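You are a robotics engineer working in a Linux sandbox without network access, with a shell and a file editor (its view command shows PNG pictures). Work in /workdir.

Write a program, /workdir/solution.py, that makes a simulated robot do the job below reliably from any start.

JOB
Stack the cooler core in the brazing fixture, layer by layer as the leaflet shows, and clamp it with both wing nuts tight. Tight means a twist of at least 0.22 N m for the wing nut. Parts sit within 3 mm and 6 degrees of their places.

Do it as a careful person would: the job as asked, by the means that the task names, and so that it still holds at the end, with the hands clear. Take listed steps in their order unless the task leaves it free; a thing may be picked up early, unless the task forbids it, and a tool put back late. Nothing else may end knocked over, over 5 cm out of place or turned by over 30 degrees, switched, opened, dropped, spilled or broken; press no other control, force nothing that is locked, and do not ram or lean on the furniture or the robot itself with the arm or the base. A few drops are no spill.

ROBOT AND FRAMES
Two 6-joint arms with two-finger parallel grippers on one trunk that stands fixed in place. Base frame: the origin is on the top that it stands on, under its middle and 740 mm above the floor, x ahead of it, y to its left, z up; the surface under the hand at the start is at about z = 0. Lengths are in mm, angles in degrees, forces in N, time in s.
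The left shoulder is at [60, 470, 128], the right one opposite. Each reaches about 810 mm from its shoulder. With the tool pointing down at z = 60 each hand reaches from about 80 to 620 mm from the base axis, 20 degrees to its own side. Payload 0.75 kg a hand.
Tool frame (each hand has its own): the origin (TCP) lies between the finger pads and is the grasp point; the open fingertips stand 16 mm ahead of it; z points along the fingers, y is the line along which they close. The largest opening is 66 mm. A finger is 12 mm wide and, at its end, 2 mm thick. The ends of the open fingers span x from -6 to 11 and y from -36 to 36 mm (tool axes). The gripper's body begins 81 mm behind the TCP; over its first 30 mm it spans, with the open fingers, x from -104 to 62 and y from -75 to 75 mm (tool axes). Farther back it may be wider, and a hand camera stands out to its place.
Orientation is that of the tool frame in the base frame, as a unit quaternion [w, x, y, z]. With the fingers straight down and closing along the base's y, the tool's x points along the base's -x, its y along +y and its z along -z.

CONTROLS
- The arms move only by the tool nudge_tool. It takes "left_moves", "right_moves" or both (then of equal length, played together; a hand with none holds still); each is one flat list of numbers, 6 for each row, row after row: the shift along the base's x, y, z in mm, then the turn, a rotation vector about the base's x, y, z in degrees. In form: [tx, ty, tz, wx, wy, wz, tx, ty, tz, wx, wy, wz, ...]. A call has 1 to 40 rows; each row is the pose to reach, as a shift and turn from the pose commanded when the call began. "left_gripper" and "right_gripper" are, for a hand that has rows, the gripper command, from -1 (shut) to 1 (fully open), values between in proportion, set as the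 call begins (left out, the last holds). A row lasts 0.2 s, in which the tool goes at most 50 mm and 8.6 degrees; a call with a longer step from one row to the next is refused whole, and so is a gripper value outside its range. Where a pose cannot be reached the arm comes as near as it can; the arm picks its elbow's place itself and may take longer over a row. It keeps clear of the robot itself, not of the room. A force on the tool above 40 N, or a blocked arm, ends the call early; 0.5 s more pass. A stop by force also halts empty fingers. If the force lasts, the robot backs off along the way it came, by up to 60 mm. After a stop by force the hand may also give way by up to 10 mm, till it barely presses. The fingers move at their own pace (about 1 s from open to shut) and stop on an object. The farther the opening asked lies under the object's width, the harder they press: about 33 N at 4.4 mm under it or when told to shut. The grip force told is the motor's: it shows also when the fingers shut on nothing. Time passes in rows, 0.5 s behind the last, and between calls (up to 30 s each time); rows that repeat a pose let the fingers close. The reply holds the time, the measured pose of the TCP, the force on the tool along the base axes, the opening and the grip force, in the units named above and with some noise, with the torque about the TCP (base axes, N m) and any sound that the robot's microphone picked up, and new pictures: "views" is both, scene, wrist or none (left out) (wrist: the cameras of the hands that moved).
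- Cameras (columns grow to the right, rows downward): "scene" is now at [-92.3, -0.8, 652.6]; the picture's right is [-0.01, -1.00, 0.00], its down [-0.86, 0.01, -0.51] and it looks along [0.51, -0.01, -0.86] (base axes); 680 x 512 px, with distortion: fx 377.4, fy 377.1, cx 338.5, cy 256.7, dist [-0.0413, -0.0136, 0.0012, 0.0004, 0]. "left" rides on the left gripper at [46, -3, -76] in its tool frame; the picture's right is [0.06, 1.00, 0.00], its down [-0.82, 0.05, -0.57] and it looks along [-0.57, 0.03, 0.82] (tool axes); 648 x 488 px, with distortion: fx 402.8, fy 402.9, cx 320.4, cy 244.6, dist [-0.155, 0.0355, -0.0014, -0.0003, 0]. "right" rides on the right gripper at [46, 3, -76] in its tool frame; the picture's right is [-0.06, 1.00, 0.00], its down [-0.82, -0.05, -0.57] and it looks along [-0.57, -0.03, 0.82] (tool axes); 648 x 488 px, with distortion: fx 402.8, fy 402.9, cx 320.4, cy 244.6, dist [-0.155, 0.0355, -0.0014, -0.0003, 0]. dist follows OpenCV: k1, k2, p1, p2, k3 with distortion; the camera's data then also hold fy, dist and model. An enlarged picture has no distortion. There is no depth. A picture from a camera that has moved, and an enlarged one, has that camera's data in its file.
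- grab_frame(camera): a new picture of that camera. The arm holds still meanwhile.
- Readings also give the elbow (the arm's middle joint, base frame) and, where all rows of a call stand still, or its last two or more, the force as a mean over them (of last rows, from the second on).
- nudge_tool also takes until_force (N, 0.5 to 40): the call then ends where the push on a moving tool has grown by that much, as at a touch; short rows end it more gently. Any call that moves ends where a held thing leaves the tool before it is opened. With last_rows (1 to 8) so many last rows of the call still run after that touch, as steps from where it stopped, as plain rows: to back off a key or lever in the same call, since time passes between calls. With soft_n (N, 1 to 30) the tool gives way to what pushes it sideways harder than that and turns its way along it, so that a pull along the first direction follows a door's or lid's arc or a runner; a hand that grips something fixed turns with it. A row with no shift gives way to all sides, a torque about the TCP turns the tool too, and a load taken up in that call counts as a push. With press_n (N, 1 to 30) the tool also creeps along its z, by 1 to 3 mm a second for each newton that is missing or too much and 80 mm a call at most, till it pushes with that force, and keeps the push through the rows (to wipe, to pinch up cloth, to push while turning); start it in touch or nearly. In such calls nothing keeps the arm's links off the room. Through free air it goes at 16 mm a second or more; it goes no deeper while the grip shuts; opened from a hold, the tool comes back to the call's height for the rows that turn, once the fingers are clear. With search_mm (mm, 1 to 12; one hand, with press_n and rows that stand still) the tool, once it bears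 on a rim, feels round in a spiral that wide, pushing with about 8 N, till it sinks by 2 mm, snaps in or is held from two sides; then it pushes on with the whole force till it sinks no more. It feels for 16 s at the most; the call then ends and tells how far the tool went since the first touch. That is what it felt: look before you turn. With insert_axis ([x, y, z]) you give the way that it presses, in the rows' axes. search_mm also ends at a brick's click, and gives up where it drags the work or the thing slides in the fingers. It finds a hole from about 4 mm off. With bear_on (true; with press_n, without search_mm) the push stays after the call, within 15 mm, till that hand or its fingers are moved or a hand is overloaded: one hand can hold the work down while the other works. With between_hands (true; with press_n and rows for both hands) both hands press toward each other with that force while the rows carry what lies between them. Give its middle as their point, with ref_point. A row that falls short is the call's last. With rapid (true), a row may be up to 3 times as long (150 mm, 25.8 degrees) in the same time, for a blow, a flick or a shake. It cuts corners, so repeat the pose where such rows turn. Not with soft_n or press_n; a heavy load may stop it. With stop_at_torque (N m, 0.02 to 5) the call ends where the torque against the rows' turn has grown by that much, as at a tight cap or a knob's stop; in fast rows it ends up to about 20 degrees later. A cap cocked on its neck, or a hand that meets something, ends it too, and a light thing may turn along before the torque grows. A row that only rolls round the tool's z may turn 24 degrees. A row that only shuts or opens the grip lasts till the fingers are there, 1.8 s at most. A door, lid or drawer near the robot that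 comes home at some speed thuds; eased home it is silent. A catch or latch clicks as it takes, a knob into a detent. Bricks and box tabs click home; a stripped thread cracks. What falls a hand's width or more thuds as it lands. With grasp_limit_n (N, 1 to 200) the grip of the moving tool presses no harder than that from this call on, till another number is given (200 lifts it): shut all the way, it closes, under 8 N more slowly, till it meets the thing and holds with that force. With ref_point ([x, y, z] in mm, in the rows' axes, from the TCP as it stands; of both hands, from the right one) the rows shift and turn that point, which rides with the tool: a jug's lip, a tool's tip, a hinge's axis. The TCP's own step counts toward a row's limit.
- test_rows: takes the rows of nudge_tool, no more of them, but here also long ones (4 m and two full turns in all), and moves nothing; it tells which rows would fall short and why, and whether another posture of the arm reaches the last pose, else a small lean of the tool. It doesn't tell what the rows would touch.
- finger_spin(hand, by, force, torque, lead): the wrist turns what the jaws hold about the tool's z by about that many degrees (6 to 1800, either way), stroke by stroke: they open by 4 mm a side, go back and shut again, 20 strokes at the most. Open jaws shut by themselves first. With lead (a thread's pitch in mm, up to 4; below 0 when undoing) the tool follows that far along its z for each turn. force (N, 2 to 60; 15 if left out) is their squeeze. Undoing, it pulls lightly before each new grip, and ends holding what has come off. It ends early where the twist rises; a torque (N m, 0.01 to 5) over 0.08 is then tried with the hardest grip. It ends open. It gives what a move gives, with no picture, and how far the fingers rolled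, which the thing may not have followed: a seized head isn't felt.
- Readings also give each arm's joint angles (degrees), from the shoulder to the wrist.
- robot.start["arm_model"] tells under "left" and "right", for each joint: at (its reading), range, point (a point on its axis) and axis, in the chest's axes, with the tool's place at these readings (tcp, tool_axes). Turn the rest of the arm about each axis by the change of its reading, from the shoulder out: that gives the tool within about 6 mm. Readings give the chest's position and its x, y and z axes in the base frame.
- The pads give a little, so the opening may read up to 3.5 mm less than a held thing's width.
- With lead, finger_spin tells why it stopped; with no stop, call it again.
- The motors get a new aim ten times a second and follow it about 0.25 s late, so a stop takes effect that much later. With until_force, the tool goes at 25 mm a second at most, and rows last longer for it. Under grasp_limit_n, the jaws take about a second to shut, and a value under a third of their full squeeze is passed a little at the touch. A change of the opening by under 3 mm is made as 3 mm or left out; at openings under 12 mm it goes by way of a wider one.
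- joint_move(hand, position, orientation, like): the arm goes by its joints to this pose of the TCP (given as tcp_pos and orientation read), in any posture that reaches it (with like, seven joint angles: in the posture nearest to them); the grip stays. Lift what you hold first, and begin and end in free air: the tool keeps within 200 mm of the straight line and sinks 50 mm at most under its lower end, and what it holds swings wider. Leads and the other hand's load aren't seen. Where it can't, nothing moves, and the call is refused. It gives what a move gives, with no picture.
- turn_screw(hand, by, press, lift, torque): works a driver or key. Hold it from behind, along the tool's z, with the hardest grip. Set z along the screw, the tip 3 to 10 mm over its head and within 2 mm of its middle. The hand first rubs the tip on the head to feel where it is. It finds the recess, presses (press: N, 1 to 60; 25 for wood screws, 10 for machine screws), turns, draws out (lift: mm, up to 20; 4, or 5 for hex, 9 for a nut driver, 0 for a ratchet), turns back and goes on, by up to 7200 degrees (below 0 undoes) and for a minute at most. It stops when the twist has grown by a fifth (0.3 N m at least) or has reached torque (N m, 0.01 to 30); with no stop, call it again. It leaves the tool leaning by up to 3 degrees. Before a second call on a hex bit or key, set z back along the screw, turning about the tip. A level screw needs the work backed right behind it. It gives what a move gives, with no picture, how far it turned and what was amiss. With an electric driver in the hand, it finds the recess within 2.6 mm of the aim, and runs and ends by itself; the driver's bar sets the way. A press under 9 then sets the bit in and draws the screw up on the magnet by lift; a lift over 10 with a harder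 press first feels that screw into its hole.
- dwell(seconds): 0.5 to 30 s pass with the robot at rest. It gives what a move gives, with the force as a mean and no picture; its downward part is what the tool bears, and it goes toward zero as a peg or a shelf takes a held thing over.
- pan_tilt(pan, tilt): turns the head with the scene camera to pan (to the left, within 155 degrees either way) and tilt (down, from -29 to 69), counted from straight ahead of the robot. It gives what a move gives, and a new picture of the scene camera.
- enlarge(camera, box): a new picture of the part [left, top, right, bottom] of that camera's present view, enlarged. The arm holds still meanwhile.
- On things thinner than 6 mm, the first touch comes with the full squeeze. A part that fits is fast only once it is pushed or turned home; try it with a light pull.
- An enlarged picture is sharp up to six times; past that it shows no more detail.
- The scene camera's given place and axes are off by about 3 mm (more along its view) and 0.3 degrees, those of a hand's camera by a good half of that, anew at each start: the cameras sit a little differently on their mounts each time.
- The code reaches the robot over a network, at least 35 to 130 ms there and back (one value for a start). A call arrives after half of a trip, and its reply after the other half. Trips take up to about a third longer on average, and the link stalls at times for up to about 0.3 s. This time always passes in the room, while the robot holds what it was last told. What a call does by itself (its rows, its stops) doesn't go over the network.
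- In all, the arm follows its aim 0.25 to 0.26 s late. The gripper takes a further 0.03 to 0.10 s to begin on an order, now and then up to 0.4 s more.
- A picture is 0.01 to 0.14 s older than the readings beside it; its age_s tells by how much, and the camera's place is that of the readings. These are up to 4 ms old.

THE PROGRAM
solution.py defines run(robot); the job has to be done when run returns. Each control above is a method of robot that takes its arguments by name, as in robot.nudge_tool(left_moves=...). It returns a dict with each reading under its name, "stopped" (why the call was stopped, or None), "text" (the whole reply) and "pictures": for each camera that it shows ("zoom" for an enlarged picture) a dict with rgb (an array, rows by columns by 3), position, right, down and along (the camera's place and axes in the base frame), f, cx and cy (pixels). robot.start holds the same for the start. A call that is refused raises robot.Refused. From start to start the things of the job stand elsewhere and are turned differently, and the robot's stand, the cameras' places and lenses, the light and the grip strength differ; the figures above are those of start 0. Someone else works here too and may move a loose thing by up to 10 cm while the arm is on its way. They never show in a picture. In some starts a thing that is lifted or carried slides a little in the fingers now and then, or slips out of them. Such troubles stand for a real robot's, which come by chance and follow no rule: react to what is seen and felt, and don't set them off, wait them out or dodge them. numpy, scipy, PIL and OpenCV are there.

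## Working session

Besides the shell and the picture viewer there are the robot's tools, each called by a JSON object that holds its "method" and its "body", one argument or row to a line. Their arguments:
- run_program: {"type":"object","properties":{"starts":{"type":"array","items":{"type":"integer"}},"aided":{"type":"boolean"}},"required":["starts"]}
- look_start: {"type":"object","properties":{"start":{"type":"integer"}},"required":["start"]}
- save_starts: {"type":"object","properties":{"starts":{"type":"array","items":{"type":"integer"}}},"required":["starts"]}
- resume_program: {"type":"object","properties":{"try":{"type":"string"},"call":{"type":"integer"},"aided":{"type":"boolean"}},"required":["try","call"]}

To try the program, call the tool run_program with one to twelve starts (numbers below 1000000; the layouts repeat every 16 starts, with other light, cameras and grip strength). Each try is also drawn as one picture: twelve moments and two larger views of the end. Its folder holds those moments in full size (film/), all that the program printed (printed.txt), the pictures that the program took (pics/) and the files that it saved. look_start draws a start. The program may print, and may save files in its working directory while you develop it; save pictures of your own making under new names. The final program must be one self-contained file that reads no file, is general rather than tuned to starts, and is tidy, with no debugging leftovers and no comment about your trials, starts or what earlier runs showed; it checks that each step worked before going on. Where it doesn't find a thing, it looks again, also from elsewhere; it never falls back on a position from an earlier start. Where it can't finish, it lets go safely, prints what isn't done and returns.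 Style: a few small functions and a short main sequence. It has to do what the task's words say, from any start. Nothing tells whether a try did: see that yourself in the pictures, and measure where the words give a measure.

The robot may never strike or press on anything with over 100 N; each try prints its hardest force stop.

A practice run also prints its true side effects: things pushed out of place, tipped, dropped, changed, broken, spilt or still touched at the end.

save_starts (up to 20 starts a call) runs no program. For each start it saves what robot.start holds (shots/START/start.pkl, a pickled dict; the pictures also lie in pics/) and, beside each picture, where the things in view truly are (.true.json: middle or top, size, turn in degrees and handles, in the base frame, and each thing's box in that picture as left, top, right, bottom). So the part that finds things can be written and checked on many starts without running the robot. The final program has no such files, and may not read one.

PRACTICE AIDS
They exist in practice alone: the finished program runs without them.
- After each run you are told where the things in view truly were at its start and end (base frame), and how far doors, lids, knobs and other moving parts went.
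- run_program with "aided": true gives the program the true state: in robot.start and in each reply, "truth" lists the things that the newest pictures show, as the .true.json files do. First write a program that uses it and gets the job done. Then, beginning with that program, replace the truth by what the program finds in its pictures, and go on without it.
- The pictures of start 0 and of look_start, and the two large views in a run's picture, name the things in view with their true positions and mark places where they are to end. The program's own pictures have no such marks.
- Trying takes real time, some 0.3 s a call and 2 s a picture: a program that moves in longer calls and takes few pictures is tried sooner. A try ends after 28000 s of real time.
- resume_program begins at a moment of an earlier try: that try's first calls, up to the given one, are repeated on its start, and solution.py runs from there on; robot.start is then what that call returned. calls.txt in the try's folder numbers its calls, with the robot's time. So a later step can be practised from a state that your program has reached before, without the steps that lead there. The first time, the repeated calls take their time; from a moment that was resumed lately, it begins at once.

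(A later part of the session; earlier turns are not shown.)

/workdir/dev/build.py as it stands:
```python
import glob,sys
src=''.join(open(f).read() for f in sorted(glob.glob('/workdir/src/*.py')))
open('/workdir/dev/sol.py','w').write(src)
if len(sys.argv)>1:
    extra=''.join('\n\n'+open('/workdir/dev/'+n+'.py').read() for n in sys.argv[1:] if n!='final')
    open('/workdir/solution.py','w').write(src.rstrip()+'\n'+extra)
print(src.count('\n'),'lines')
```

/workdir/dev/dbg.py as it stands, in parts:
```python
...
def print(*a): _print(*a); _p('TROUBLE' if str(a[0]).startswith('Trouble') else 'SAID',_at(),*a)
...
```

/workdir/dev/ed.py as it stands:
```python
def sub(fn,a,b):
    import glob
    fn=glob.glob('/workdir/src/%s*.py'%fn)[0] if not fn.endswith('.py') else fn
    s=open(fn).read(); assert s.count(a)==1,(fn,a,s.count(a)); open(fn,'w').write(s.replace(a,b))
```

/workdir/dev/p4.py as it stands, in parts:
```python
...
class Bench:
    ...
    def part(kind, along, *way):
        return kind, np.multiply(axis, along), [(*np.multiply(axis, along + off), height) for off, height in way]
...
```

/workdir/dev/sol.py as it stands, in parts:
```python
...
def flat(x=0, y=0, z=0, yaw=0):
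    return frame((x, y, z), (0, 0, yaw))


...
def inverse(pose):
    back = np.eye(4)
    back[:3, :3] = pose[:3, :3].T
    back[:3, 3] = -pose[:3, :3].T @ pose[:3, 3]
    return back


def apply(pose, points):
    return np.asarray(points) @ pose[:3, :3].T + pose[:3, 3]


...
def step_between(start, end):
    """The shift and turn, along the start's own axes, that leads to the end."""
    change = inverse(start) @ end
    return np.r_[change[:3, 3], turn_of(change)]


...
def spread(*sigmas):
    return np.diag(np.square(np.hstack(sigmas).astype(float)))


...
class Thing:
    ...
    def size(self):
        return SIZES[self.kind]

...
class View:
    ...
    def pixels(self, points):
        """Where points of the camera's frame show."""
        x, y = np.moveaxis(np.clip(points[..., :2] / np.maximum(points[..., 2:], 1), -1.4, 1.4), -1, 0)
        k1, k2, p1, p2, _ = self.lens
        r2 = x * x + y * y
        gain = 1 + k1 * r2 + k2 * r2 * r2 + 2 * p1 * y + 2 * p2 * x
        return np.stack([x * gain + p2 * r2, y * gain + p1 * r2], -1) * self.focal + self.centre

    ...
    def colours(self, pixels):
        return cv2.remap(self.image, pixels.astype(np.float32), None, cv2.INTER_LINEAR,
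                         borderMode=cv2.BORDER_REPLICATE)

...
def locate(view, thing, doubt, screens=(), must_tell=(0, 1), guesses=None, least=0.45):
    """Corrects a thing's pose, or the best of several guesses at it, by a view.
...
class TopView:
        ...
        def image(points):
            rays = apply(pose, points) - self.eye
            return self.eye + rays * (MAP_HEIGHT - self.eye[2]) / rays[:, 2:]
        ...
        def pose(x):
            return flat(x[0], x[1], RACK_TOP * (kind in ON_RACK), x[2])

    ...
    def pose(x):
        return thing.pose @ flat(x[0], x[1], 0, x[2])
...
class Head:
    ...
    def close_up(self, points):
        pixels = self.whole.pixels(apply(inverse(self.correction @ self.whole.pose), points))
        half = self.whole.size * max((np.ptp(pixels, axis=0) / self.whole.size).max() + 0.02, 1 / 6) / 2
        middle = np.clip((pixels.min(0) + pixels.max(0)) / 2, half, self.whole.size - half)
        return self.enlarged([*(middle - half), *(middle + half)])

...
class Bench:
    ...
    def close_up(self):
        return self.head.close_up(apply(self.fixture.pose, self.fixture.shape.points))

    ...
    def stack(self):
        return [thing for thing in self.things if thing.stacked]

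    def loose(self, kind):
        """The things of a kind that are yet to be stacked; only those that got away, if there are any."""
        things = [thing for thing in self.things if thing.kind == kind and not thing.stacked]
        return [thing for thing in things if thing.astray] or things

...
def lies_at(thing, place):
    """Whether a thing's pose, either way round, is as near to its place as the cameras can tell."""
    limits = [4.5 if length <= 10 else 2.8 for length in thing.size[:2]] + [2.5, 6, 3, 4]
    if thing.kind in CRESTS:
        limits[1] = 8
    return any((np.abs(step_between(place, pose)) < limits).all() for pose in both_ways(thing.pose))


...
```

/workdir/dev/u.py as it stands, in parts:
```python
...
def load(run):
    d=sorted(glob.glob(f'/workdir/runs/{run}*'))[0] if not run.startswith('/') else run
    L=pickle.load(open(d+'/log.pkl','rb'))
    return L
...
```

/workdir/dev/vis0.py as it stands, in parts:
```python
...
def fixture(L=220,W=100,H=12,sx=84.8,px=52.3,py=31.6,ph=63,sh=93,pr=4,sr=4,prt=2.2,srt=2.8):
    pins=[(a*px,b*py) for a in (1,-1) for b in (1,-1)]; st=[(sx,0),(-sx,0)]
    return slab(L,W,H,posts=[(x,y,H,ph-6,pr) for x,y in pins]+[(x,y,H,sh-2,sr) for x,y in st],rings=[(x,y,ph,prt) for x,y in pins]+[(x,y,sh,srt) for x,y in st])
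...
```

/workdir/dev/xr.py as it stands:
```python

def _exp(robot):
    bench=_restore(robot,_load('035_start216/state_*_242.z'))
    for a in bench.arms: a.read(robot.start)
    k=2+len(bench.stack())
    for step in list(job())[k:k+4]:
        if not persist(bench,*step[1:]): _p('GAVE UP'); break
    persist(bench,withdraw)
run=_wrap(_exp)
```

```bash
cd /workdir; cat src/10_geometry.py src/20_shapes.py src/45_hunt.py
```

```text
"""Stacks the cooler core in the brazing fixture and clamps it with the two wing nuts.

Things are found by fitting their edges in the pictures. The head camera maps the table; the hand
cameras tie each arm's joint readings to that map. Lengths are in mm, angles in degrees.
"""
from collections import namedtuple
from copy import copy
from itertools import product, takewhile

import cv2
import numpy as np
from scipy.optimize import minimize
from scipy.spatial import ConvexHull
from scipy.spatial.transform import Rotation


class Trouble(Exception):
    """A step did not work out."""


# ---------------------------------------------------------------- poses

def frame(shift=(0, 0, 0), turn=(0, 0, 0)):
    """A 4 x 4 pose from a shift and a rotation vector."""
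    pose = np.eye(4)
    pose[:3, :3] = cv2.Rodrigues(np.radians(np.asarray(turn, float)))[0]
    pose[:3, 3] = shift
    return pose


def flat(x=0, y=0, z=0, yaw=0):
    return frame((x, y, z), (0, 0, yaw))


def moved(pose, step):
    """The pose after a shift and turn along its own axes."""
    return pose @ frame(step[:3], step[3:6])


def inverse(pose):
    back = np.eye(4)
    back[:3, :3] = pose[:3, :3].T
    back[:3, 3] = -pose[:3, :3].T @ pose[:3, 3]
    return back


def apply(pose, points):
    return np.asarray(points) @ pose[:3, :3].T + pose[:3, 3]


def turn_of(matrix):
    return Rotation.from_matrix(matrix[:3, :3]).as_rotvec(degrees=True)


def yaw_of(pose):
    return np.degrees(np.arctan2(pose[1, 0], pose[0, 0]))


def step_between(start, end):
    """The shift and turn, along the start's own axes, that leads to the end."""
    change = inverse(start) @ end
    return np.r_[change[:3, 3], turn_of(change)]


def row_between(start, end):
    """The shift and turn, along the base's axes, that leads from start to end."""
    return np.r_[end[:3, 3] - start[:3, 3], turn_of(end[:3, :3] @ start[:3, :3].T)]


def from_axes(axes, position):
    pose = frame(position)
    pose[:3, :3] = Rotation.from_matrix(np.transpose(axes)).as_matrix()
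    return pose


def spread(*sigmas):
    return np.diag(np.square(np.hstack(sigmas).astype(float)))


def raised(pose, height):
    return frame((0, 0, height)) @ pose


def lies_flat(pose):
    return pose[..., 2, 2] > np.cos(np.radians(1.5))


def first(entry):
    return entry[0]


# ---------------------------------------------------------------- the things of the job

class Shape:
    """Convex bodies, and the rims of holes in them, in a thing's own frame."""

    def __init__(self, *bodies, rims=()):
        self.bodies, self.planes, edges = bodies, [], []
        for points in bodies:
            hull = ConvexHull(points)
            faces = hull.equations
            self.planes.append(np.unique(faces.round(5), axis=0))
            for i, k in np.ndindex(hull.neighbors.shape):
                j = hull.neighbors[i, k]
                if i < j and faces[i, :3] @ faces[j, :3] < 0.9999:
                    edges.append((*points[np.delete(hull.simplices[i], k)], faces[i], faces[j]))
        for rim in rims:
            top = np.array([0, 0, 1, -rim[0, 2]])
            edges += [(a, b, top, -top) for a, b in zip(rim, np.roll(rim, 1, axis=0))]
        self.starts, self.ends, self.left, self.right = map(np.array, zip(*edges))
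        self.sharp = (self.left[:, :3] * self.right[:, :3]).sum(1) < 0.7
        self.lengths = np.linalg.norm(self.ends - self.starts, axis=1)
        self.points = np.vstack(bodies)
        self.middles = np.array([(body.min(0) + body.max(0)) / 2 for body in bodies])
        self.radii = np.array([np.linalg.norm(np.ptp(body, axis=0)) / 2 for body in bodies])

    def shown(self, eyes):
        """Which edges show to an eye (x, y, z, 1), or to each of several."""
        return self.bordering(eyes) | ((eyes @ self.left.T > 0) & self.sharp)

    def bordering(self, eyes):
        return (eyes @ self.left.T > 0) ^ (eyes @ self.right.T > 0)

    def along_edges(self, edges, step):
        """Evenly spaced points on some of the edges, with their directions and their edges."""
        total = np.cumsum(self.lengths[edges])
        at = np.arange(step / 2, self.lengths[edges].sum(), step)
        number = np.searchsorted(total, at)
        edge = edges[number]
        along = (self.ends - self.starts)[edge] / self.lengths[edge, None]
        return self.ends[edge] + along * (at - total[number])[:, None], along, edge

    def outline(self, eye, step):
        return self.along_edges(np.flatnonzero(self.shown(np.r_[eye, 1])), step)[:2]

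    def hides(self, eye, points):
        """Which of the points lie behind the shape, seen from the eye."""
        rays = points - eye
        lengths = np.linalg.norm(rays, axis=1)
        offsets = self.middles - eye
        near = (offsets ** 2).sum(1) - (rays / lengths[:, None] @ offsets.T) ** 2 < self.radii ** 2
        hidden = np.zeros(len(points), bool)
        for planes, mine in zip(self.planes, near.T):
            if mine.any():
                slope = rays[mine] @ planes[:, :3].T + 1e-9
                cut = -(planes @ np.r_[eye, 1] + 0.2) / slope
                enter = np.where(slope < 0, cut, 0).max(1)
                leave = np.where(slope > 0, cut, 9).min(1)
                hidden[mine] |= (enter < leave) & (enter < 1 - 0.5 / lengths[mine])
        return hidden


def block(length, width, height):
    return np.array(list(product((-length / 2, length / 2), (-width / 2, width / 2), (0, height))))


def circle(x, y, z, radius):
    angles = np.linspace(0, 2 * np.pi, 16, endpoint=False)
    return np.c_[x + radius * np.cos(angles), y + radius * np.sin(angles), np.full(16, z)]


def post(x, y, *rings):
    """A round body through rings of (height, radius)."""
    return np.vstack([circle(x, y, z, radius) for z, radius in rings])


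STUD_X, STUD_TOP, PIN_TOP, BASE_TOP, RACK_TOP = 84.75, 93.4, 62.7, 12.0, 12.0
SIZES = {
    'fixture': (220, 100, BASE_TOP), 'thick plate': (160, 54, 5), 'thin sheet': (160, 54, 1.5),
    'wide fin': (139, 54, 10), 'narrow fin': (160, 33, 10), 'short bar': (10, 54, 10),
    'long bar': (160, 10, 10), 'graphite block': (160, 54, 10), 'pressure bar': (200, 28, 10),
    'wing nut': (17, 40, 20),
}
GRIPS = {  # the fingertips' height above the underside, and the squeeze and the weight in N
    'thick plate': (-4.5, 200, 1.15), 'thin sheet': (-7, 12, 0.35), 'wide fin': (1.5, 12, 0.3),
    'narrow fin': (3, 12, 0.2), 'short bar': (1.5, 25, 0.15), 'long bar': (4.5, 200, 0.4),
    'graphite block': (1.5, 25, 1.5), 'pressure bar': (1.5, 200, 4.3), 'wing nut': (4, 12, 0.2),
}
ON_RACK = ('thick plate', 'thin sheet')
CRESTS = {'wide fin': (0, 30), 'narrow fin': (1, 8)}  # the axis across them, and their number
WING = [(6.2, 2.9), (12.5, 2.9), (20, 13.1), (18.6, 19.2), (12.4, 19.2), (6.2, 10.6)]
SHAPES = {kind: Shape(block(*size)) for kind, size in SIZES.items()} | {
    'fixture': Shape(
        block(*SIZES['fixture']),
        *[post(x, y, (BASE_TOP, 4), (PIN_TOP - 5, 4), (PIN_TOP, 2.1))
          for x, y in product((-52, 52), (-31.75, 31.75))],
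        *[post(x, 0, (BASE_TOP, 4), (STUD_TOP - 1.5, 4), (STUD_TOP, 2.9)) for x in (-STUD_X, STUD_X)]),
    'wide fin': Shape(block(133.6, 54, 10)),
    'narrow fin': Shape(block(160, 28.4, 10)),
    'short bar': Shape(block(9.6, 53.6, 9.6) + (0, 0, 0.2)),
    'long bar': Shape(block(159.5, 9.5, 9.5) + (0, 0, 0.25)),
    'pressure bar': Shape(block(*SIZES['pressure bar']), rims=[circle(x, 0, 10, 4.8) for x in (-STUD_X, STUD_X)]),
    'wing nut': Shape(
        post(0, 0, (0, 9.3), (10.6, 7.6)),
        *[np.array([(x, side * y, z) for y, z in WING for x in (-1.9, 1.9)]) for side in (-1, 1)],
        rims=[circle(0, 0, 10.6, 4.45)]),
}
TIP = np.array([4.1, 0, 15.6])
FINGER = np.array([(-1.05, 0, 15.6), (-21.2, 5.65, -41), (-1.05, 0.1, 15.6), (-21.2, 29.5, -41),
                   (9.25, 0, 15.6), (19.5, 5.65, -41), (9.25, 0.1, 15.6), (19.6, 29.5, -41)])
KNUCKLE = np.array(list(product((-24, 29), (5.6, 45), (-42, -62))))
HAND_CAMERA = np.array(list(product((34, 62), (-15, 15), (-68, -81))))
HAND_RAIL = np.array(list(product((-29, 29), (-70, 70), (-66, -130))))
HAND_BODY = np.array(list(product((-104, 62), (-75, 75), (-81, -160))))


def on_jaws(points, gap):
    """A finger's points, which count from its inner face, for both jaws in the tool's frame."""
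    return [(points + (0, gap / 2, 0)) * (1, side, 1) for side in (-1, 1)]


class Thing:
    """A thing of the job. Its frame lies in the middle of its underside, and the jaws close along its y."""

    def __init__(self, kind, pose):
        self.kind, self.pose = kind, pose
        self.sure, self.astray, self.stacked, self.home = kind not in ON_RACK, False, False, pose

    @property
    def shape(self):
        return SHAPES[self.kind]

    @property
    def size(self):
        return SIZES[self.kind]

    @property
    def weight(self):
        return GRIPS[self.kind][2]



# ---------------------------------------------------------------- finding a thing that lies anyhow

ASTRAY = spread(3, 3, 3, 2, 2, 3)


def changes(view, before):
    """Clues to a thing: a view with maps of its new edges, by direction, and a last one of where it has changed."""
    change = np.log(view.image + 25) - np.log(before.image + 25)
    change = cv2.blur(np.abs(change - np.median(change, axis=(0, 1))).mean(2), (3, 3))
    edges = [np.maximum(new - grown(old, 1), 0) for new, old in zip(view.edge_maps(), before.edge_maps())]
    return view, edges + [np.where(before.open, np.clip(change / 0.08 - 0.4, 0, 1), np.float32(0.3))]


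def features(view, thing):
    """Clues to a thing: a view with maps of its edges, by direction, and a last one of where stripes show a fin."""
    edges = view.edge_maps()
    stripes = cv2.morphologyEx(np.max(edges, axis=0), cv2.MORPH_CLOSE, np.ones((7, 7)))
    return view, edges + [cv2.morphologyEx(stripes, cv2.MORPH_OPEN, np.ones((11, 11))) * (thing.kind in CRESTS)]


def looked_up(view, maps, which, pixels):
    at = np.clip(pixels + 0.5, 0, view.size - 1).astype(int)
    return maps[which, at[..., 1], at[..., 0]] * (view.margin(pixels) > 0)


def placed(poses, points):
    return np.swapaxes(poses[:, :3, :3] @ points.T + poses[:, :3, 3:], 1, 2)


def agreement(thing, poses, view, maps):
    """For many poses of a thing at once: how well a view's clues show its edges, and its area with a border."""
    shape, poses = thing.shape, inverse(view.pose) @ poses
    points, along, edge = shape.along_edges(np.arange(len(shape.starts)), shape.lengths.sum() / 90)
    starts, scale = view.pixels(placed(poses, points)), view.focal[0] / poses[:, 2, 3:]
    runs = view.pixels(placed(poses, points + along)) - starts
    eyes = np.c_[-np.einsum('nji,nj->ni', poses[:, :3, :3], poses[:, :3, 3]), np.ones(len(poses))]
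    lengths = np.linalg.norm(runs, axis=2) + 1e-9
    shown, border = (lengths / scale * mask[:, edge] for mask in (shape.shown(eyes), shape.bordering(eyes)))
    across = np.round(np.arctan2(runs[..., 0], -runs[..., 1]) / np.pi * 8).astype(int) % 8
    edges = looked_up(view, maps, across, starts) - 0.1 * (view.margin(starts) > 0)
    out = runs[..., ::-1] * (1, -1) * (3 * scale / lengths)[..., None]
    out *= np.sign((out * (starts - starts.mean(1, keepdims=True))).sum(2, keepdims=True))
    area = looked_up(view, maps, 8, starts - out) - 0.7 * looked_up(view, maps, 8, starts + out)
    return (edges * shown).sum(1) / (0.5 * shown.sum(1) + 28) + 0.6 * (area * border).sum(1) / (border.sum(1) + 5)


def plausibility(thing, poses, ground):
    """For many poses of a thing at once: a fine for sinking into the ground, and a prize for lying flat on it."""
    inner = np.maximum(np.subtract(thing.size, 8), 0)
    underside = placed(poses, lattice(block(*inner[:2], 0), (20, 20, 99))[::2])
    gaps = underside[..., 2] - ground[cells(underside)]
    sunk = np.clip(-gaps, 0, 10).mean(1) + np.maximum(-placed(poses, thing.shape.points)[..., 2].min(1), 0)
    hovering = np.minimum(np.abs(np.percentile(gaps, 15, axis=1)), np.abs(poses[:, 2, 3] - RACK_TOP) + 1)
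    return lies_flat(poses) * (0.3 - 0.04 * np.minimum(hovering, 8)) - 0.05 * sunk


def motions(shifts, turns):
    poses = np.tile(np.eye(4), (len(shifts), 1, 1))
    poses[:, :3, :3], poses[:, :3, 3] = turns.as_matrix(), shifts
    return poses


def first_guesses(thing, evidence, ground, around, reach, random, count=24000):
    """Poses of a thing's middle near a point, mostly where the pictures have changed; every other one lies flat."""
    places = random.normal(around[:2], reach, (8 * count, 2))
    places = np.c_[places, ground[cells(places)] + thing.size[2] / 2 + 60 * random.random(len(places)) ** 4]
    odds = 0.02 + sum(looked_up(view, maps, 8, view.pixels(apply(inverse(view.pose), places))) for view, maps in evidence)
    turns = np.c_[random.uniform(0, 360, count), random.laplace(0, 20, (count, 2)) * (np.arange(count) % 2)[:, None]]
    return motions(random.choice(places, count, p=odds / odds.sum()), Rotation.from_euler('ZYX', turns, degrees=True))


def hunt(thing, evidence, ground, around, reach):
    """The pose near a point that agrees best with the clues of several views; many guesses improve side by side."""
    random, middle, poses = np.random.default_rng(), frame((0, 0, -thing.size[2] / 2)), None
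    radii = np.sqrt(np.sum(np.square(thing.size)) - np.square(thing.size)) / 2

    def merits(poses):
        return (sum(agreement(thing, poses @ middle, *clues) for clues in soft) + plausibility(thing, poses @ middle, ground)
                - 0.03 * ((poses[:, :2, 3] - around[:2]) ** 2).sum(1) / reach ** 2)
    for tolerance, count in ((8, 200), (5, 75), (3, 30), (1.5, 10), (0.8, 3)):
        soft = [(view, softened(maps, tolerance * view.focal[0] / np.linalg.norm(view.pose[:3, 3] - around)))
                for view, maps in evidence]
        poses = first_guesses(thing, soft, ground, around, reach, random) if poses is None else poses
        poses = poses[np.argsort(-np.hstack([merits(part) for part in np.array_split(poses, 6)]))]
        poses = np.vstack([poses[lies_flat(poses)][:count], poses[~lies_flat(poses)][:count]])
        for _ in range(5):
            brood = np.repeat(poses, 1200 // count, 0)
            steps = random.normal(size=(len(brood), 6)) * tolerance * 0.6 * random.lognormal(0, 0.7, (len(brood), 1))
            steps[::1200 // count], steps[lies_flat(brood), 3:5] = 0, 0
            brood = brood @ motions(steps[:, :3], Rotation.from_rotvec(steps[:, 3:] / radii))
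            poses = brood[merits(brood).reshape(len(poses), -1).argmax(1) + np.arange(0, len(brood), 1200 // count)]
    best = poses[merits(poses).argmax()]
    alike = [frame(turn=turn) for turn in Rotation.create_group('O').as_rotvec(degrees=True)]
    alike = [best @ turn for turn in alike if np.allclose(np.abs(turn[:3, :3]) @ thing.size, thing.size)]
    return (best if thing.kind == 'wing nut' else max(alike, key=lambda pose: pose[2, 2])) @ middle
```

```bash
cd /workdir/dev; cp -r ../src src_043; cat > p20.py <<'EOF'
from ed import sub
sub('70', "+ [2.5, 6, 3, 4]", "+ [3.3, 6, 2.2, 4]")
sub('70', '''def point_at(bench, thing, place, shifts):''', '''def rides(view, thing):
    """Whether it is a wide fin with an end propped up: the head then sees its crests beyond its far edge."""
    def far_edge(x):
        across, along = np.arange(x - 4.5, x + 4.6, 0.5), np.arange(20, 40, 0.5)
        points = np.stack(np.broadcast_arrays(across[:, None], along, thing.size[2]), -1)
        contrast = np.log(view.colours(view.pixels(apply(into_view, points))).mean(2) + 25).std(0)
        return along[np.argmax(np.cumsum(contrast - contrast[:10].mean() / 2))]
    into_view = inverse(view.pose) @ place
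    return thing.kind == 'wide fin' and max(far_edge(-62), far_edge(62)) > 30


def point_at(bench, thing, place, shifts):'''.replace('def rides(view, thing)','def rides(view, thing, place)'))
sub('70', '''    spot = flat(*part.place, level)
    dropped_in = next((thing for thing in bench.loose(part.kind) if lies_at(thing, bench.fixture.pose @ spot)), None)
''', '''    spot = flat(*part.place, level)
    place = bench.fixture.pose @ spot
    dropped_in = next((thing for thing in bench.loose(part.kind)
                       if lies_at(thing, place) and not rides(bench.close_up(), thing, place)), None)
''')
sub('70', '''    thing.astray, thing.pose = True, bench.fixture.pose @ spot
''', '''    thing.astray, thing.pose = True, place
''')
sub('70', '''        shows = locate(views[1], thing, spread(2 + drags_left, 2, 1, 1, 1, 1.5), screens) is not None
''', '''        play = spread(2 + drags_left, 2, 1, 1, 1, 1.5) if any(part.place) else spread(1, 0.5, 3, 2, 2, 0.3)
        shows = locate(views[1], thing, play, screens, least=0.85 if part.kind == 'short bar' else 0.45) is not None
''')
sub('70', '''    if not (dropped_in or shows and lies_at(thing, place)):''', '''    if not (dropped_in or shows and lies_at(thing, place) and not rides(views[1], thing, place)):''')
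EOF
python3 p20.py && python3 build.py && cat > e44.py <<'EOF'
from d import *
import collections,multiprocessing as mp
np.set_printoptions(precision=2,suppress=True,linewidth=200)
cv2.setNumThreads(1)
C=pickle.load(open('/tmp/checks.pkl','rb'))
def one(i):
    run,n,t,scr,v,fx=C[i]; v.image=v.image.astype(np.float32)
    place=t.pose.copy(); t.astray=True
    conf=t.kind in('thick plate','thin sheet','graphite block','pressure bar')
    play=spread(1,.5,3,2,2,.3) if conf else spread(2+3*(t.kind=='long bar'),2,1,1,1,1.5)
    shows=locate(v,t,play,scr,least=.85 if t.kind=='short bar' else .45) is not None
    return run,n,t.kind,shows,lies_at(t,place),rides(v,t,place),step_between(place,t.pose)
if __name__=='__main__':
    R=mp.Pool(2).map(one,range(len(C)))
    for r in R:
        if not(r[3] and r[4] and not r[5]): print(r)
    for k in sorted({r[2] for r in R}):
        X=np.array([r[6] for r in R if r[2]==k and not r[0]=='043_start230']); print(k,len(X),np.abs(X).max(0))
EOF
ls -la /tmp/checks.pkl; time python3 e44.py; cat r.py
```

```text
1845 lines
-rw-r--r-- 1 agent agent 615615932 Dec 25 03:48 /tmp/checks.pkl
('035_start212', 7, 'narrow fin', True, False, False, array([-0.4 , -8.41,  0.  ,  0.  ,  0.  , -0.5 ]))
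('035_start213', 7, 'narrow fin', True, False, False, array([ 0.  , -9.71,  0.  ,  0.  ,  0.  ,  0.  ]))
('039_start229', 7, 'narrow fin', True, False, False, array([-0.32, -8.74,  0.  ,  0.  ,  0.  ,  0.  ]))
('043_start230', 10, 'short bar', False, True, False, array([0., 0., 0., 0., 0., 0.]))
('043_start230', 11, 'wide fin', True, True, np.True_, array([ 1.15,  1.51,  0.  ,  0.  ,  0.  , -0.5 ]))
('043_start230', 13, 'thick plate', True, False, False, array([ 0.43,  0.49,  4.23, -1.44, -3.62,  0.06]))
('043_start230', 14, 'graphite block', True, False, False, array([ 0.82,  0.38,  4.02, -0.23, -3.42,  0.09]))
('043_start230', 15, 'pressure bar', True, False, False, array([ 0.32,  0.54,  4.  ,  0.3 , -3.9 ,  0.11]))
graphite block 28 [0.81 0.51 1.77 0.65 0.48 0.19]
long bar 34 [1.1  0.98 0.31 0.53 0.14 0.52]
narrow fin 35 [0.97 9.71 0.   0.   0.   0.5 ]
pressure bar 28 [1.12 0.36 2.65 3.49 1.24 0.11]
short bar 120 [2.69 1.85 0.26 0.21 0.58 1.38]
thick plate 59 [0.78 0.5  1.97 1.75 0.88 0.18]
thin sheet 62 [0.88 0.37 2.34 1.71 0.82 0.16]
wide fin 60 [2.66 1.14 0.   0.   0.   0.5 ]
"""r.py RUN CALL NSTEPS [extras]: builds solution.py to go on from a saved state"""
import sys,os
run,call,n=sys.argv[1:4]
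open('xr.py','w').write('''
def _exp(robot):
    bench=_restore(robot,_load('%s/state_*_%s.z'))
    for a in bench.arms: a.read(robot.start)
    k=2+len(bench.stack())
    for step in list(job())[k:k+%s]:
        if not persist(bench,*step[1:]): _p('GAVE UP'); break
    persist(bench,withdraw)
run=_wrap(_exp)
'''%(run,call,n))
os.system('python3 build.py dbg %s xr'%' '.join(sys.argv[4:]))
real	1m16.845s
user	2m26.300s
sys	0m4.936s
```

```bash
cd /workdir/dev; ls ../runs/043_start230/state_* | sort -t_ -k4 -n | sed 's/.*state_//' | tr '\n' ' '; python3 r.py /workdir/runs/043_start230 593 3 x0; sed -n 1,200p dbg.py
```

```text
thickplate_83.z shortbar_135.z widefin_162.z shortbar_307.z thinsheet_347.z longbar_382.z narrowfin_417.z longbar_446.z thinsheet_503.z trouble_531.z thinsheet_557.z shortbar_593.z widefin_627.z shortbar_1204.z thickplate_1244.z hunt_1296.z trouble_1296.z thickplate_1316.z graphiteblock_1351.z pressurebar_1386.z trouble_1422.z pressurebar_1446.z trouble_1494.z hunt_1495.z pressurebar_1515.z trouble_1520.z hunt_1526.z pressurebar_1546.z trouble_1597.z hunt_1598.z pressurebar_1618.z nut_1623.z nut_1660.z trouble_1678.z hunt_1684.z nut_1707.z tighten_1773.z trouble_1786.z tighten_1802.z trouble_1815.z tighten_1831.z trouble_1844.z tighten_1859.z trouble_1872.z tighten_1887.z trouble_1901.z tighten_1916.z trouble_1929.z tighten_1944.z trouble_1957.z tighten_1972.z trouble_1985.z tighten_2000.z end_2021.z 1845 lines
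import pickle as _pk, time as _tm, traceback as _tb, sys as _sys
np.set_printoptions(precision=1,suppress=True,linewidth=200)
_Q=[0]; _LOG=[]; _N=[0]; _B=[None]; _OUT=[]
def _p(*a):
    _OUT.append(' '.join(map(str,a)))
    with open('trace.txt','a') as f: f.write(_OUT[-1]+'\n')
def _strip(r):
    r=dict(r)
    if 'pictures' in r: r['pictures']={c:{k:(cv2.imencode('.jpg',v,[1,97,cv2.IMWRITE_JPEG_SAMPLING_FACTOR,cv2.IMWRITE_JPEG_SAMPLING_FACTOR_444])[1] if k=='rgb' else v) for k,v in p.items()} for c,p in r['pictures'].items()}
    return r
class _Rec:
    def __init__(s,robot): s.r=robot; s.start=robot.start; s.Refused=robot.Refused; _LOG.append(('start',{},_strip(robot.start),{}))
    def __getattr__(s,n):
        def f(**k):
            try: r=getattr(s.r,n)(**k)
            except s.Refused as e: _LOG.append((n,k,{'refused':str(e)},{})); _p('REFUSED',n,e); raise
            _LOG.append((n,k,_strip(r),{}))
            extra=[l for l in r.get('text','').split('\n') if l and 'joints allow' not in l and not l.startswith(('stops so far','time','left_','right_','chest','head pan','pictures','Pictures')) and n not in('enlarge','grab_frame','pan_tilt','test_rows')]
            if r.get('stopped') or extra: _p('  @%d'%(len(_LOG)-1),n,'stopped:',r.get('stopped'),'|'.join(extra)[:300])
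            return r
        return f
def _draw(view,scene,x,spacing=6):
    im=view.image.copy(); im=np.clip(255*(im/255)**.7,0,255); im[view.open==0]*=(1,.8,.8); im=im.astype(np.uint8)
    p,n,_,o=expected_edges(view,scene,x,spacing)
    if len(p):
        e,c=view.nearest_edges(p,n,2)
        for u,ee,cc in zip(p,e,c): cv2.circle(im,tuple(np.round(u*16).astype(int)),11,(0,255,0) if abs(ee)<1.2 and cc>.4 else (255,0,0),-1,cv2.LINE_AA,4)
    return im
_fit0=Fit.__init__
def _fit(self,shots,prior,*a,**k):
    _fit0(self,shots,prior,*a,**k)
    f=_sys._getframe(1); who=f.f_code.co_name
    if who=='<listcomp>': f=f.f_back; who=f.f_code.co_name
    if who=='fitted' and a and a[0] is None and self.quality()<=_Q[0]+.02: return
    _Q[0]=self.quality()
    if who=='fitted' and f.f_back.f_back.f_code.co_name=='overview' and self.quality()>.6: return
    if who in('sharpen','level') or (who=='fitted' and f.f_back.f_locals.get('guesses') and self.quality()<.6): return
    if who=='fitted': f=f.f_back; who=f.f_back.f_code.co_name+('/head' if shots[0][0].size[0]>660 else '/hand')+' '+f.f_locals['thing'].kind
    _N[0]+=1
    _p('  fit %d @%d %s q %.2f/%d s %.2f x'%(_N[0],len(_LOG)-1,who,self.quality(),len(self.owner),self.support([0,1])),self.x)
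    cv2.imwrite('fit%03d.jpg'%_N[0],np.hstack([cv2.resize(_draw(v,s,self.x),(648,488)) for v,s in shots])[:,:,::-1],[1,85])
Fit.__init__=_fit
def _traced(owner,name,before=None,after=None):
    fn=globals()[name] if owner is None else getattr(owner,name)
    def g(*a,**k):
        if before: before(*a,**k)
        r=fn(*a,**k)
        if after: after(r,*a,**k)
        return r
    if owner is None: globals()[name]=g
    else: setattr(owner,name,g)
def _at(): return '@%d t%.0f'%(len(_LOG)-1,[l[2]['time'] for l in _LOG if 'time' in l[2]][-1])
def _pack(v): return dict(v.__dict__,image=cv2.imencode('.png',np.clip(v.image+.5,0,255).astype(np.uint8))[1])
def _unpack(d):
    v=View.__new__(View); v.__dict__.update(d); v.image=cv2.imdecode(d['image'],1).astype(np.float32); return v
def _save(b,tag):
    D=dict(things=[dict(t.__dict__) for t in b.things],arms=[{k:(b.things.index(v) if k=='held' and v is not None else v.__dict__ if k=='hold' and v is not None else v) for k,v in a.__dict__.items() if k not in('robot','chain','reply')} for a in b.arms],
      rest={k:v for k,v in b.__dict__.items() if k not in('things','arms','head','fixture','unknown','room','robot','before')},before=[_pack(v) for v in getattr(b,'before',None) or []],unknown=b.unknown.astype(np.uint8),room=np.minimum(b.room,255).astype(np.uint8),corr=b.head.correction,whole={k:v for k,v in b.head.whole.__dict__.items() if k not in('image','open')},start=_LOG[0][2])
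    import zlib; open('state_%s_%d.z'%(tag,len(_LOG)-1),'wb').write(zlib.compress(_pk.dumps(D),1))
def _restore(robot,D):
    from types import SimpleNamespace as NS
    b=Bench.__new__(Bench); b.__dict__.update(D['rest']); b.robot=robot; b.things=[]
    for d in D['things']: t=Thing(d['kind'],d['pose']); t.__dict__.update(d); b.things.append(t)
    b.fixture=[t for t in b.things if t.kind=='fixture'][0]; b.unknown=D['unknown'].astype(np.float32); b.room=D['room'].astype(np.float32); b.arms=[]; b.before=[_unpack(d) for d in D['before']]
    for d in D['arms']:
        a=Arm.__new__(Arm); a.tried=[]; a.__dict__.update(d); a.robot=robot; a.chain=Chain(D['start']['arm_model'][a.hand],D['start']['chest position']); a.held=None if a.held is None else b.things[a.held]; a.hold=a.hold and NS(**a.hold); b.arms.append(a)
    b.head=Head.__new__(Head); b.head.robot=robot; b.head.correction=D['corr']; b.head.whole=View.__new__(View); b.head.whole.__dict__.update(D['whole']); _B[0]=b
    return b
def _tip(arm,goal): return row_between(goal@frame(TIP),arm.pose@frame(TIP))
_traced(Bench,'survey',lambda b,*a:_B.__setitem__(0,b),lambda r,b,*a:_p('survey',_at(),'missing',missing(b.things)))
_traced(None,'stack_part',lambda b,p,*a,**k:(_p('==',p.kind,_at()),_save(b,p.kind.replace(' ',''))))
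_traced(None,'take',lambda b,p:_p(' take',p.arm.hand,p.thing.kind,p.start[:3,3],'yaw %.0f hold'%yaw_of(p.start),(p.hold.pose@frame(TIP))[:3,3],'lean %.0f'%np.degrees(np.arccos(-p.hold.pose[2,2])),'cost %.1f'%p.cost,'SLIDE'*bool(p.sliding),'to',p.end[:3,3],_at()),lambda r,b,p:_p(' took gap',p.arm.gap,'force',p.arm.reply[p.arm.hand+'_grasp_force'],_at()))
def _ypr(P): return Rotation.from_matrix(P[:3,:3]).as_euler('ZYX',degrees=True)
_traced(None,'hunt',None,lambda r,t,*a:_p('  hunt',t.kind,apply(r,(0,0,t.size[2]/2)),'ypr',_ypr(r),_at()))
_traced(None,'track_down',lambda b,t:_save(b,'hunt'),lambda r,b,t:_p('  tracked',t.kind,apply(t.pose,(0,0,t.size[2]/2)),'ypr',_ypr(t.pose),_at()))
_lf=locate_fin
def locate_fin(view,fin,doubt):
    was=fin.pose; r=_lf(view,fin,doubt); _N[0]+=1
    _p('  fin %d @%d %s/%s %s %s'%(_N[0],len(_LOG)-1,_sys._getframe(2).f_code.co_name,'head' if view.size[0]>660 else 'hand',fin.kind,r),step_between(was,fin.pose))
    cv2.imwrite('fit%03d.jpg'%_N[0],cv2.resize(_draw(view,lambda x:[(fin.shape,inverse(view.pose)@fin.pose,1)],np.zeros(1)),(648,488))[:,:,::-1],[1,85])
    return r
_traced(None,'look_at',None,lambda r,b,arm,t,h:_p('  top %.1f'%(r.pose[2,3]+r.size[2])))
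_traced(None,'lower',None,lambda r,arm,goal,*a,**k:_p('  lower z%.0f'%(goal@frame(TIP))[2,3],_tip(arm,goal),'@%d'%(len(_LOG)-1)))
_traced(Arm,'trim',None,lambda r,arm,goal,*a,**k:_p('  trim z%.0f'%(goal@frame(TIP))[2,3],_tip(arm,goal),'@%d'%(len(_LOG)-1)))
_print=print
def print(*a): _print(*a); _p('TROUBLE' if str(a[0]).startswith('Trouble') else 'SAID',_at(),*a)
_traced(None,'recover',lambda b:_save(b,'trouble'))
_traced(None,'start_nut',lambda b,*a,**k:(_p('== nut',_at()),_save(b,'nut')))
_traced(None,'tighten_nut',lambda b,*a,**k:(_p('== tighten',_at()),_save(b,'tighten')))
_traced(None,'locate_nut',None,lambda r,v,nut,*a:_p('  nut',r,'z %.1f'%nut.pose[2,3]))
_traced(Bench,'overview',lambda b:_Q.append(b.fixture.pose),lambda r,b:_Q[-1] is b.fixture.pose or _p('  FIXTURE MOVED',step_between(_Q[-1],b.fixture.pose)))
def _st(r,arm,spin,pace,**k):
    if pace<20: _p('  spin %.0f/%.0f Tz %.2f gap %.1f'%(arm.spin,spin,arm.reply[arm.hand+'_torque'][2],arm.gap),arm.pose[:3,3],'@%d'%(len(_LOG)-1))
_traced(Arm,'spin_to',None,_st)
def _wrap(fn):
    def run(robot):
        t=_tm.time()
        try: fn(_Rec(robot))
        except Exception: _p(_tb.format_exc()); _print(_tb.format_exc()[-600:])
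        finally:
            _pk.dump(_LOG,open('log.pkl','wb')); _print('calls',len(_LOG),'real %.0f s'%(_tm.time()-t))
            if _B[0] is not None: _save(_B[0],'end')
    return run
def _load(f):
    import zlib,glob
    return _pk.loads(zlib.decompress(open(glob.glob('/workdir/runs/'+f)[0],'rb').read()))
```

```bash
cd /workdir/dev; python3 r.py 043_start230 593 3 x0
```

```text
1845 lines
```

{"method": "resume_program", "body": {
  "try": "043_start230",
  "call": 593
}}

```text
start 230: the program ran to its end; ended at 1243 s after 643 calls; force stops 0; side effects: none; picture: runs/044_start230/film.png
truly, at the start (base frame, mm): thick side plate middle [510.0, -206.0, 15.0], turned -92.0 degrees; short bar middle [523.0, 34.0, 5.0], turned -99.0 degrees; short bar middle [458.0, 39.0, 5.0], turned -176.0 degrees; wide fin middle [310.0, 337.0, 5.0], turned -78.0 degrees; thin parting sheet middle [425.0, -203.0, 13.0], turned -92.0 degrees; long bar middle [460.0, 278.0, 5.0], turned -87.0 degrees; long bar middle [550.0, 178.0, 5.0], turned 85.0 degrees; narrow fin middle [397.0, 341.0, 5.0], turned -87.0 degrees; thin parting sheet middle [340.0, -200.0, 13.0], turned -92.0 degrees; short bar middle [163.0, 253.0, 5.0], turned 60.0 degrees; short bar middle [169.0, 68.0, 5.0], turned 9.0 degrees; wide fin middle [205.0, 420.0, 5.0], turned 72.0 degrees; thick side plate middle [255.0, -197.0, 15.0], turned -92.0 degrees; graphite block middle [417.0, 121.0, 5.0], turned 2.0 degrees; pressure bar middle [604.0, 197.0, 5.0], turned 92.0 degrees; wing nut middle [248.0, -330.0, 10.0], turned -178.0 degrees
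truly, at the end (base frame, mm): thick side plate middle [510.0, -206.0, 15.0], turned -92.0 degrees; short bar middle [260.0, 146.0, 45.0], turned -90.0 degrees; short bar middle [259.0, -6.0, 45.0], turned -90.0 degrees; wide fin middle [260.0, 69.0, 22.0], turned 90.0 degrees; thin parting sheet middle [260.0, 69.0, 39.0], turned -89.0 degrees; long bar middle [238.0, 69.0, 33.0], turned -90.0 degrees; thin parting sheet middle [261.0, 71.0, 28.0], turned 90.0 degrees; short bar middle [259.0, -6.0, 22.0], turned 90.0 degrees; short bar middle [258.0, 145.0, 22.0], turned -90.0 degrees; wide fin middle [261.0, 69.0, 45.0], turned 90.0 degrees; thick side plate middle [260.0, 70.0, 15.0], turned 90.0 degrees; graphite block middle [417.0, 121.0, 5.0], turned 2.0 degrees; pressure bar middle [604.0, 197.0, 5.0], turned 92.0 degrees; wing nut middle [248.0, -330.0, 10.0], turned -178.0 degrees; wing nut middle [627.0, -277.0, 10.0], turned 3.0 degrees; short threaded boss middle [245.0, 540.0, 12.0], turned 0.0 degrees
calls 644 real 237 s
```

```bash
cd /workdir/dev; grep -v "^  lower\|^  trim" ../runs/044_start230/trace.txt | cut -c1-170 | head -70; cat ../runs/044_start230/printed.txt
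```

```text
== short bar @0 t929
 take left short bar [460.5  41.2   0. ] yaw -177 hold [3.  0.  1.9] lean 5 cost 0.4  to [261.7  -2.7  43.8] @0 t929
  fit 1 @4 take_bearings q 0.89/433 s 0.85 x [ 0.5 -0.3 -0.2  0.   0.   0. ]
  fit 2 @6 look_at/hand short bar q 0.91/90 s 0.90 x [ 0.  -0.1  0.2  0.   0.   0.4]
  top 10.2
 took gap 53.1 force 23.2 @10 t950
  fit 3 @16 check_grip/hand short bar q 0.94/111 s 0.86 x [ 0.5 -0.1 -0.2  0.  -1.  -0. ]
  fit 4 @20 check_grip/hand short bar q 0.97/111 s 0.96 x [-0.  -0.   0.1  0.   0.   0. ]
  fit 5 @20 check_aim/hand fixture q 0.83/115 s 0.80 x [-1.4 -0.2  0.1  0.  -0.  -0. ]
  fit 6 @35 stack_part/head short bar q 0.97/61 s 0.88 x [-0.5 -1.3 -0.2 -0.   0.  -0.2]
== wide fin @35 t996
 take left wide fin [206.6 420.8   0. ] yaw -108 hold [-40.    0.    6.5] lean 26 cost 20.5  to [ 160. -100.    0.] @553 t996
  fit 7 @556 take_bearings q 0.92/241 s 0.89 x [-0.3 -0.2  0.2  0.1 -0.1 -0. ]
  fin 8 @558 look_at/hand wide fin True [-0.4  0.   0.   0.   0.   0. ]
  top 10.0
 took gap 53.4 force 11.6 @561 t1091
 take left wide fin [ 160.4 -100.2    0. ] yaw -90 hold [0.  0.  1.9] lean 5 cost 0.2  to [261.6  77.4  43.8] @573 t1119
  fit 9 @575 take_bearings q 0.91/41 s 0.83 x [ 0.  0.  0. -0. -0.  0.]
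  fin 10 @577 look_at/hand wide fin True [-0.4 -0.   0.   0.   0.   0.5]
  top 10.0
 took gap 53.4 force 10.9 @580 t1130
  fin 11 @587 check_aim/head wide fin True [-0.  -0.4  0.  -0.  -0.  -0.5]
  fin 12 @599 stack_part/head wide fin True [-0.4  0.4  0.   0.   0.   0. ]
== short bar @599 t1165
 take left short bar [525.4  36.5   0. ] yaw 82 hold [3.  0.  3.7] lean 25 cost 7.4  to [261.5 146.   43.8] @601 t1165
  fit 13 @604 take_bearings q 1.00/240 s 1.00 x [-0.2 -0.1  0.  -0.  -0.1  0. ]
  fit 14 @607 look_at/hand short bar q 1.00/54 s 0.99 x [-0.7 -0.3  0.1  0.  -0.  -0.1]
  top 10.1
 took gap 53.1 force 22.8 @613 t1189
  fit 15 @618 check_grip/hand short bar q 1.00/69 s 0.99 x [ 0.2  0.1  0.3  0.1 -0.  -0.3]
  fit 16 @622 check_grip/hand short bar q 1.00/69 s 0.99 x [ 0.  -0.  -0.1  0.  -0.1  0. ]
  fit 17 @622 check_aim/hand fixture q 0.95/169 s 0.91 x [-0.5  0.6  0.3  0.1  0.   0. ]
  fit 18 @643 stack_part/head short bar q 1.00/84 s 0.99 x [-0.8 -0.1  0.1  0.1 -0.4  0.1]
calls 644 real 237 s
```

```bash
cd /workdir/dev; python3 build.py dbg x0; df -h /workdir /tmp | cat; du -sh ../runs
```

```text
1845 lines
Filesystem      Size  Used Avail Use% Mounted on
/dev/vda        252G   11G   71G  13% /
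/dev/vda        252G   11G   71G  13% /
8.4G	../runs
```

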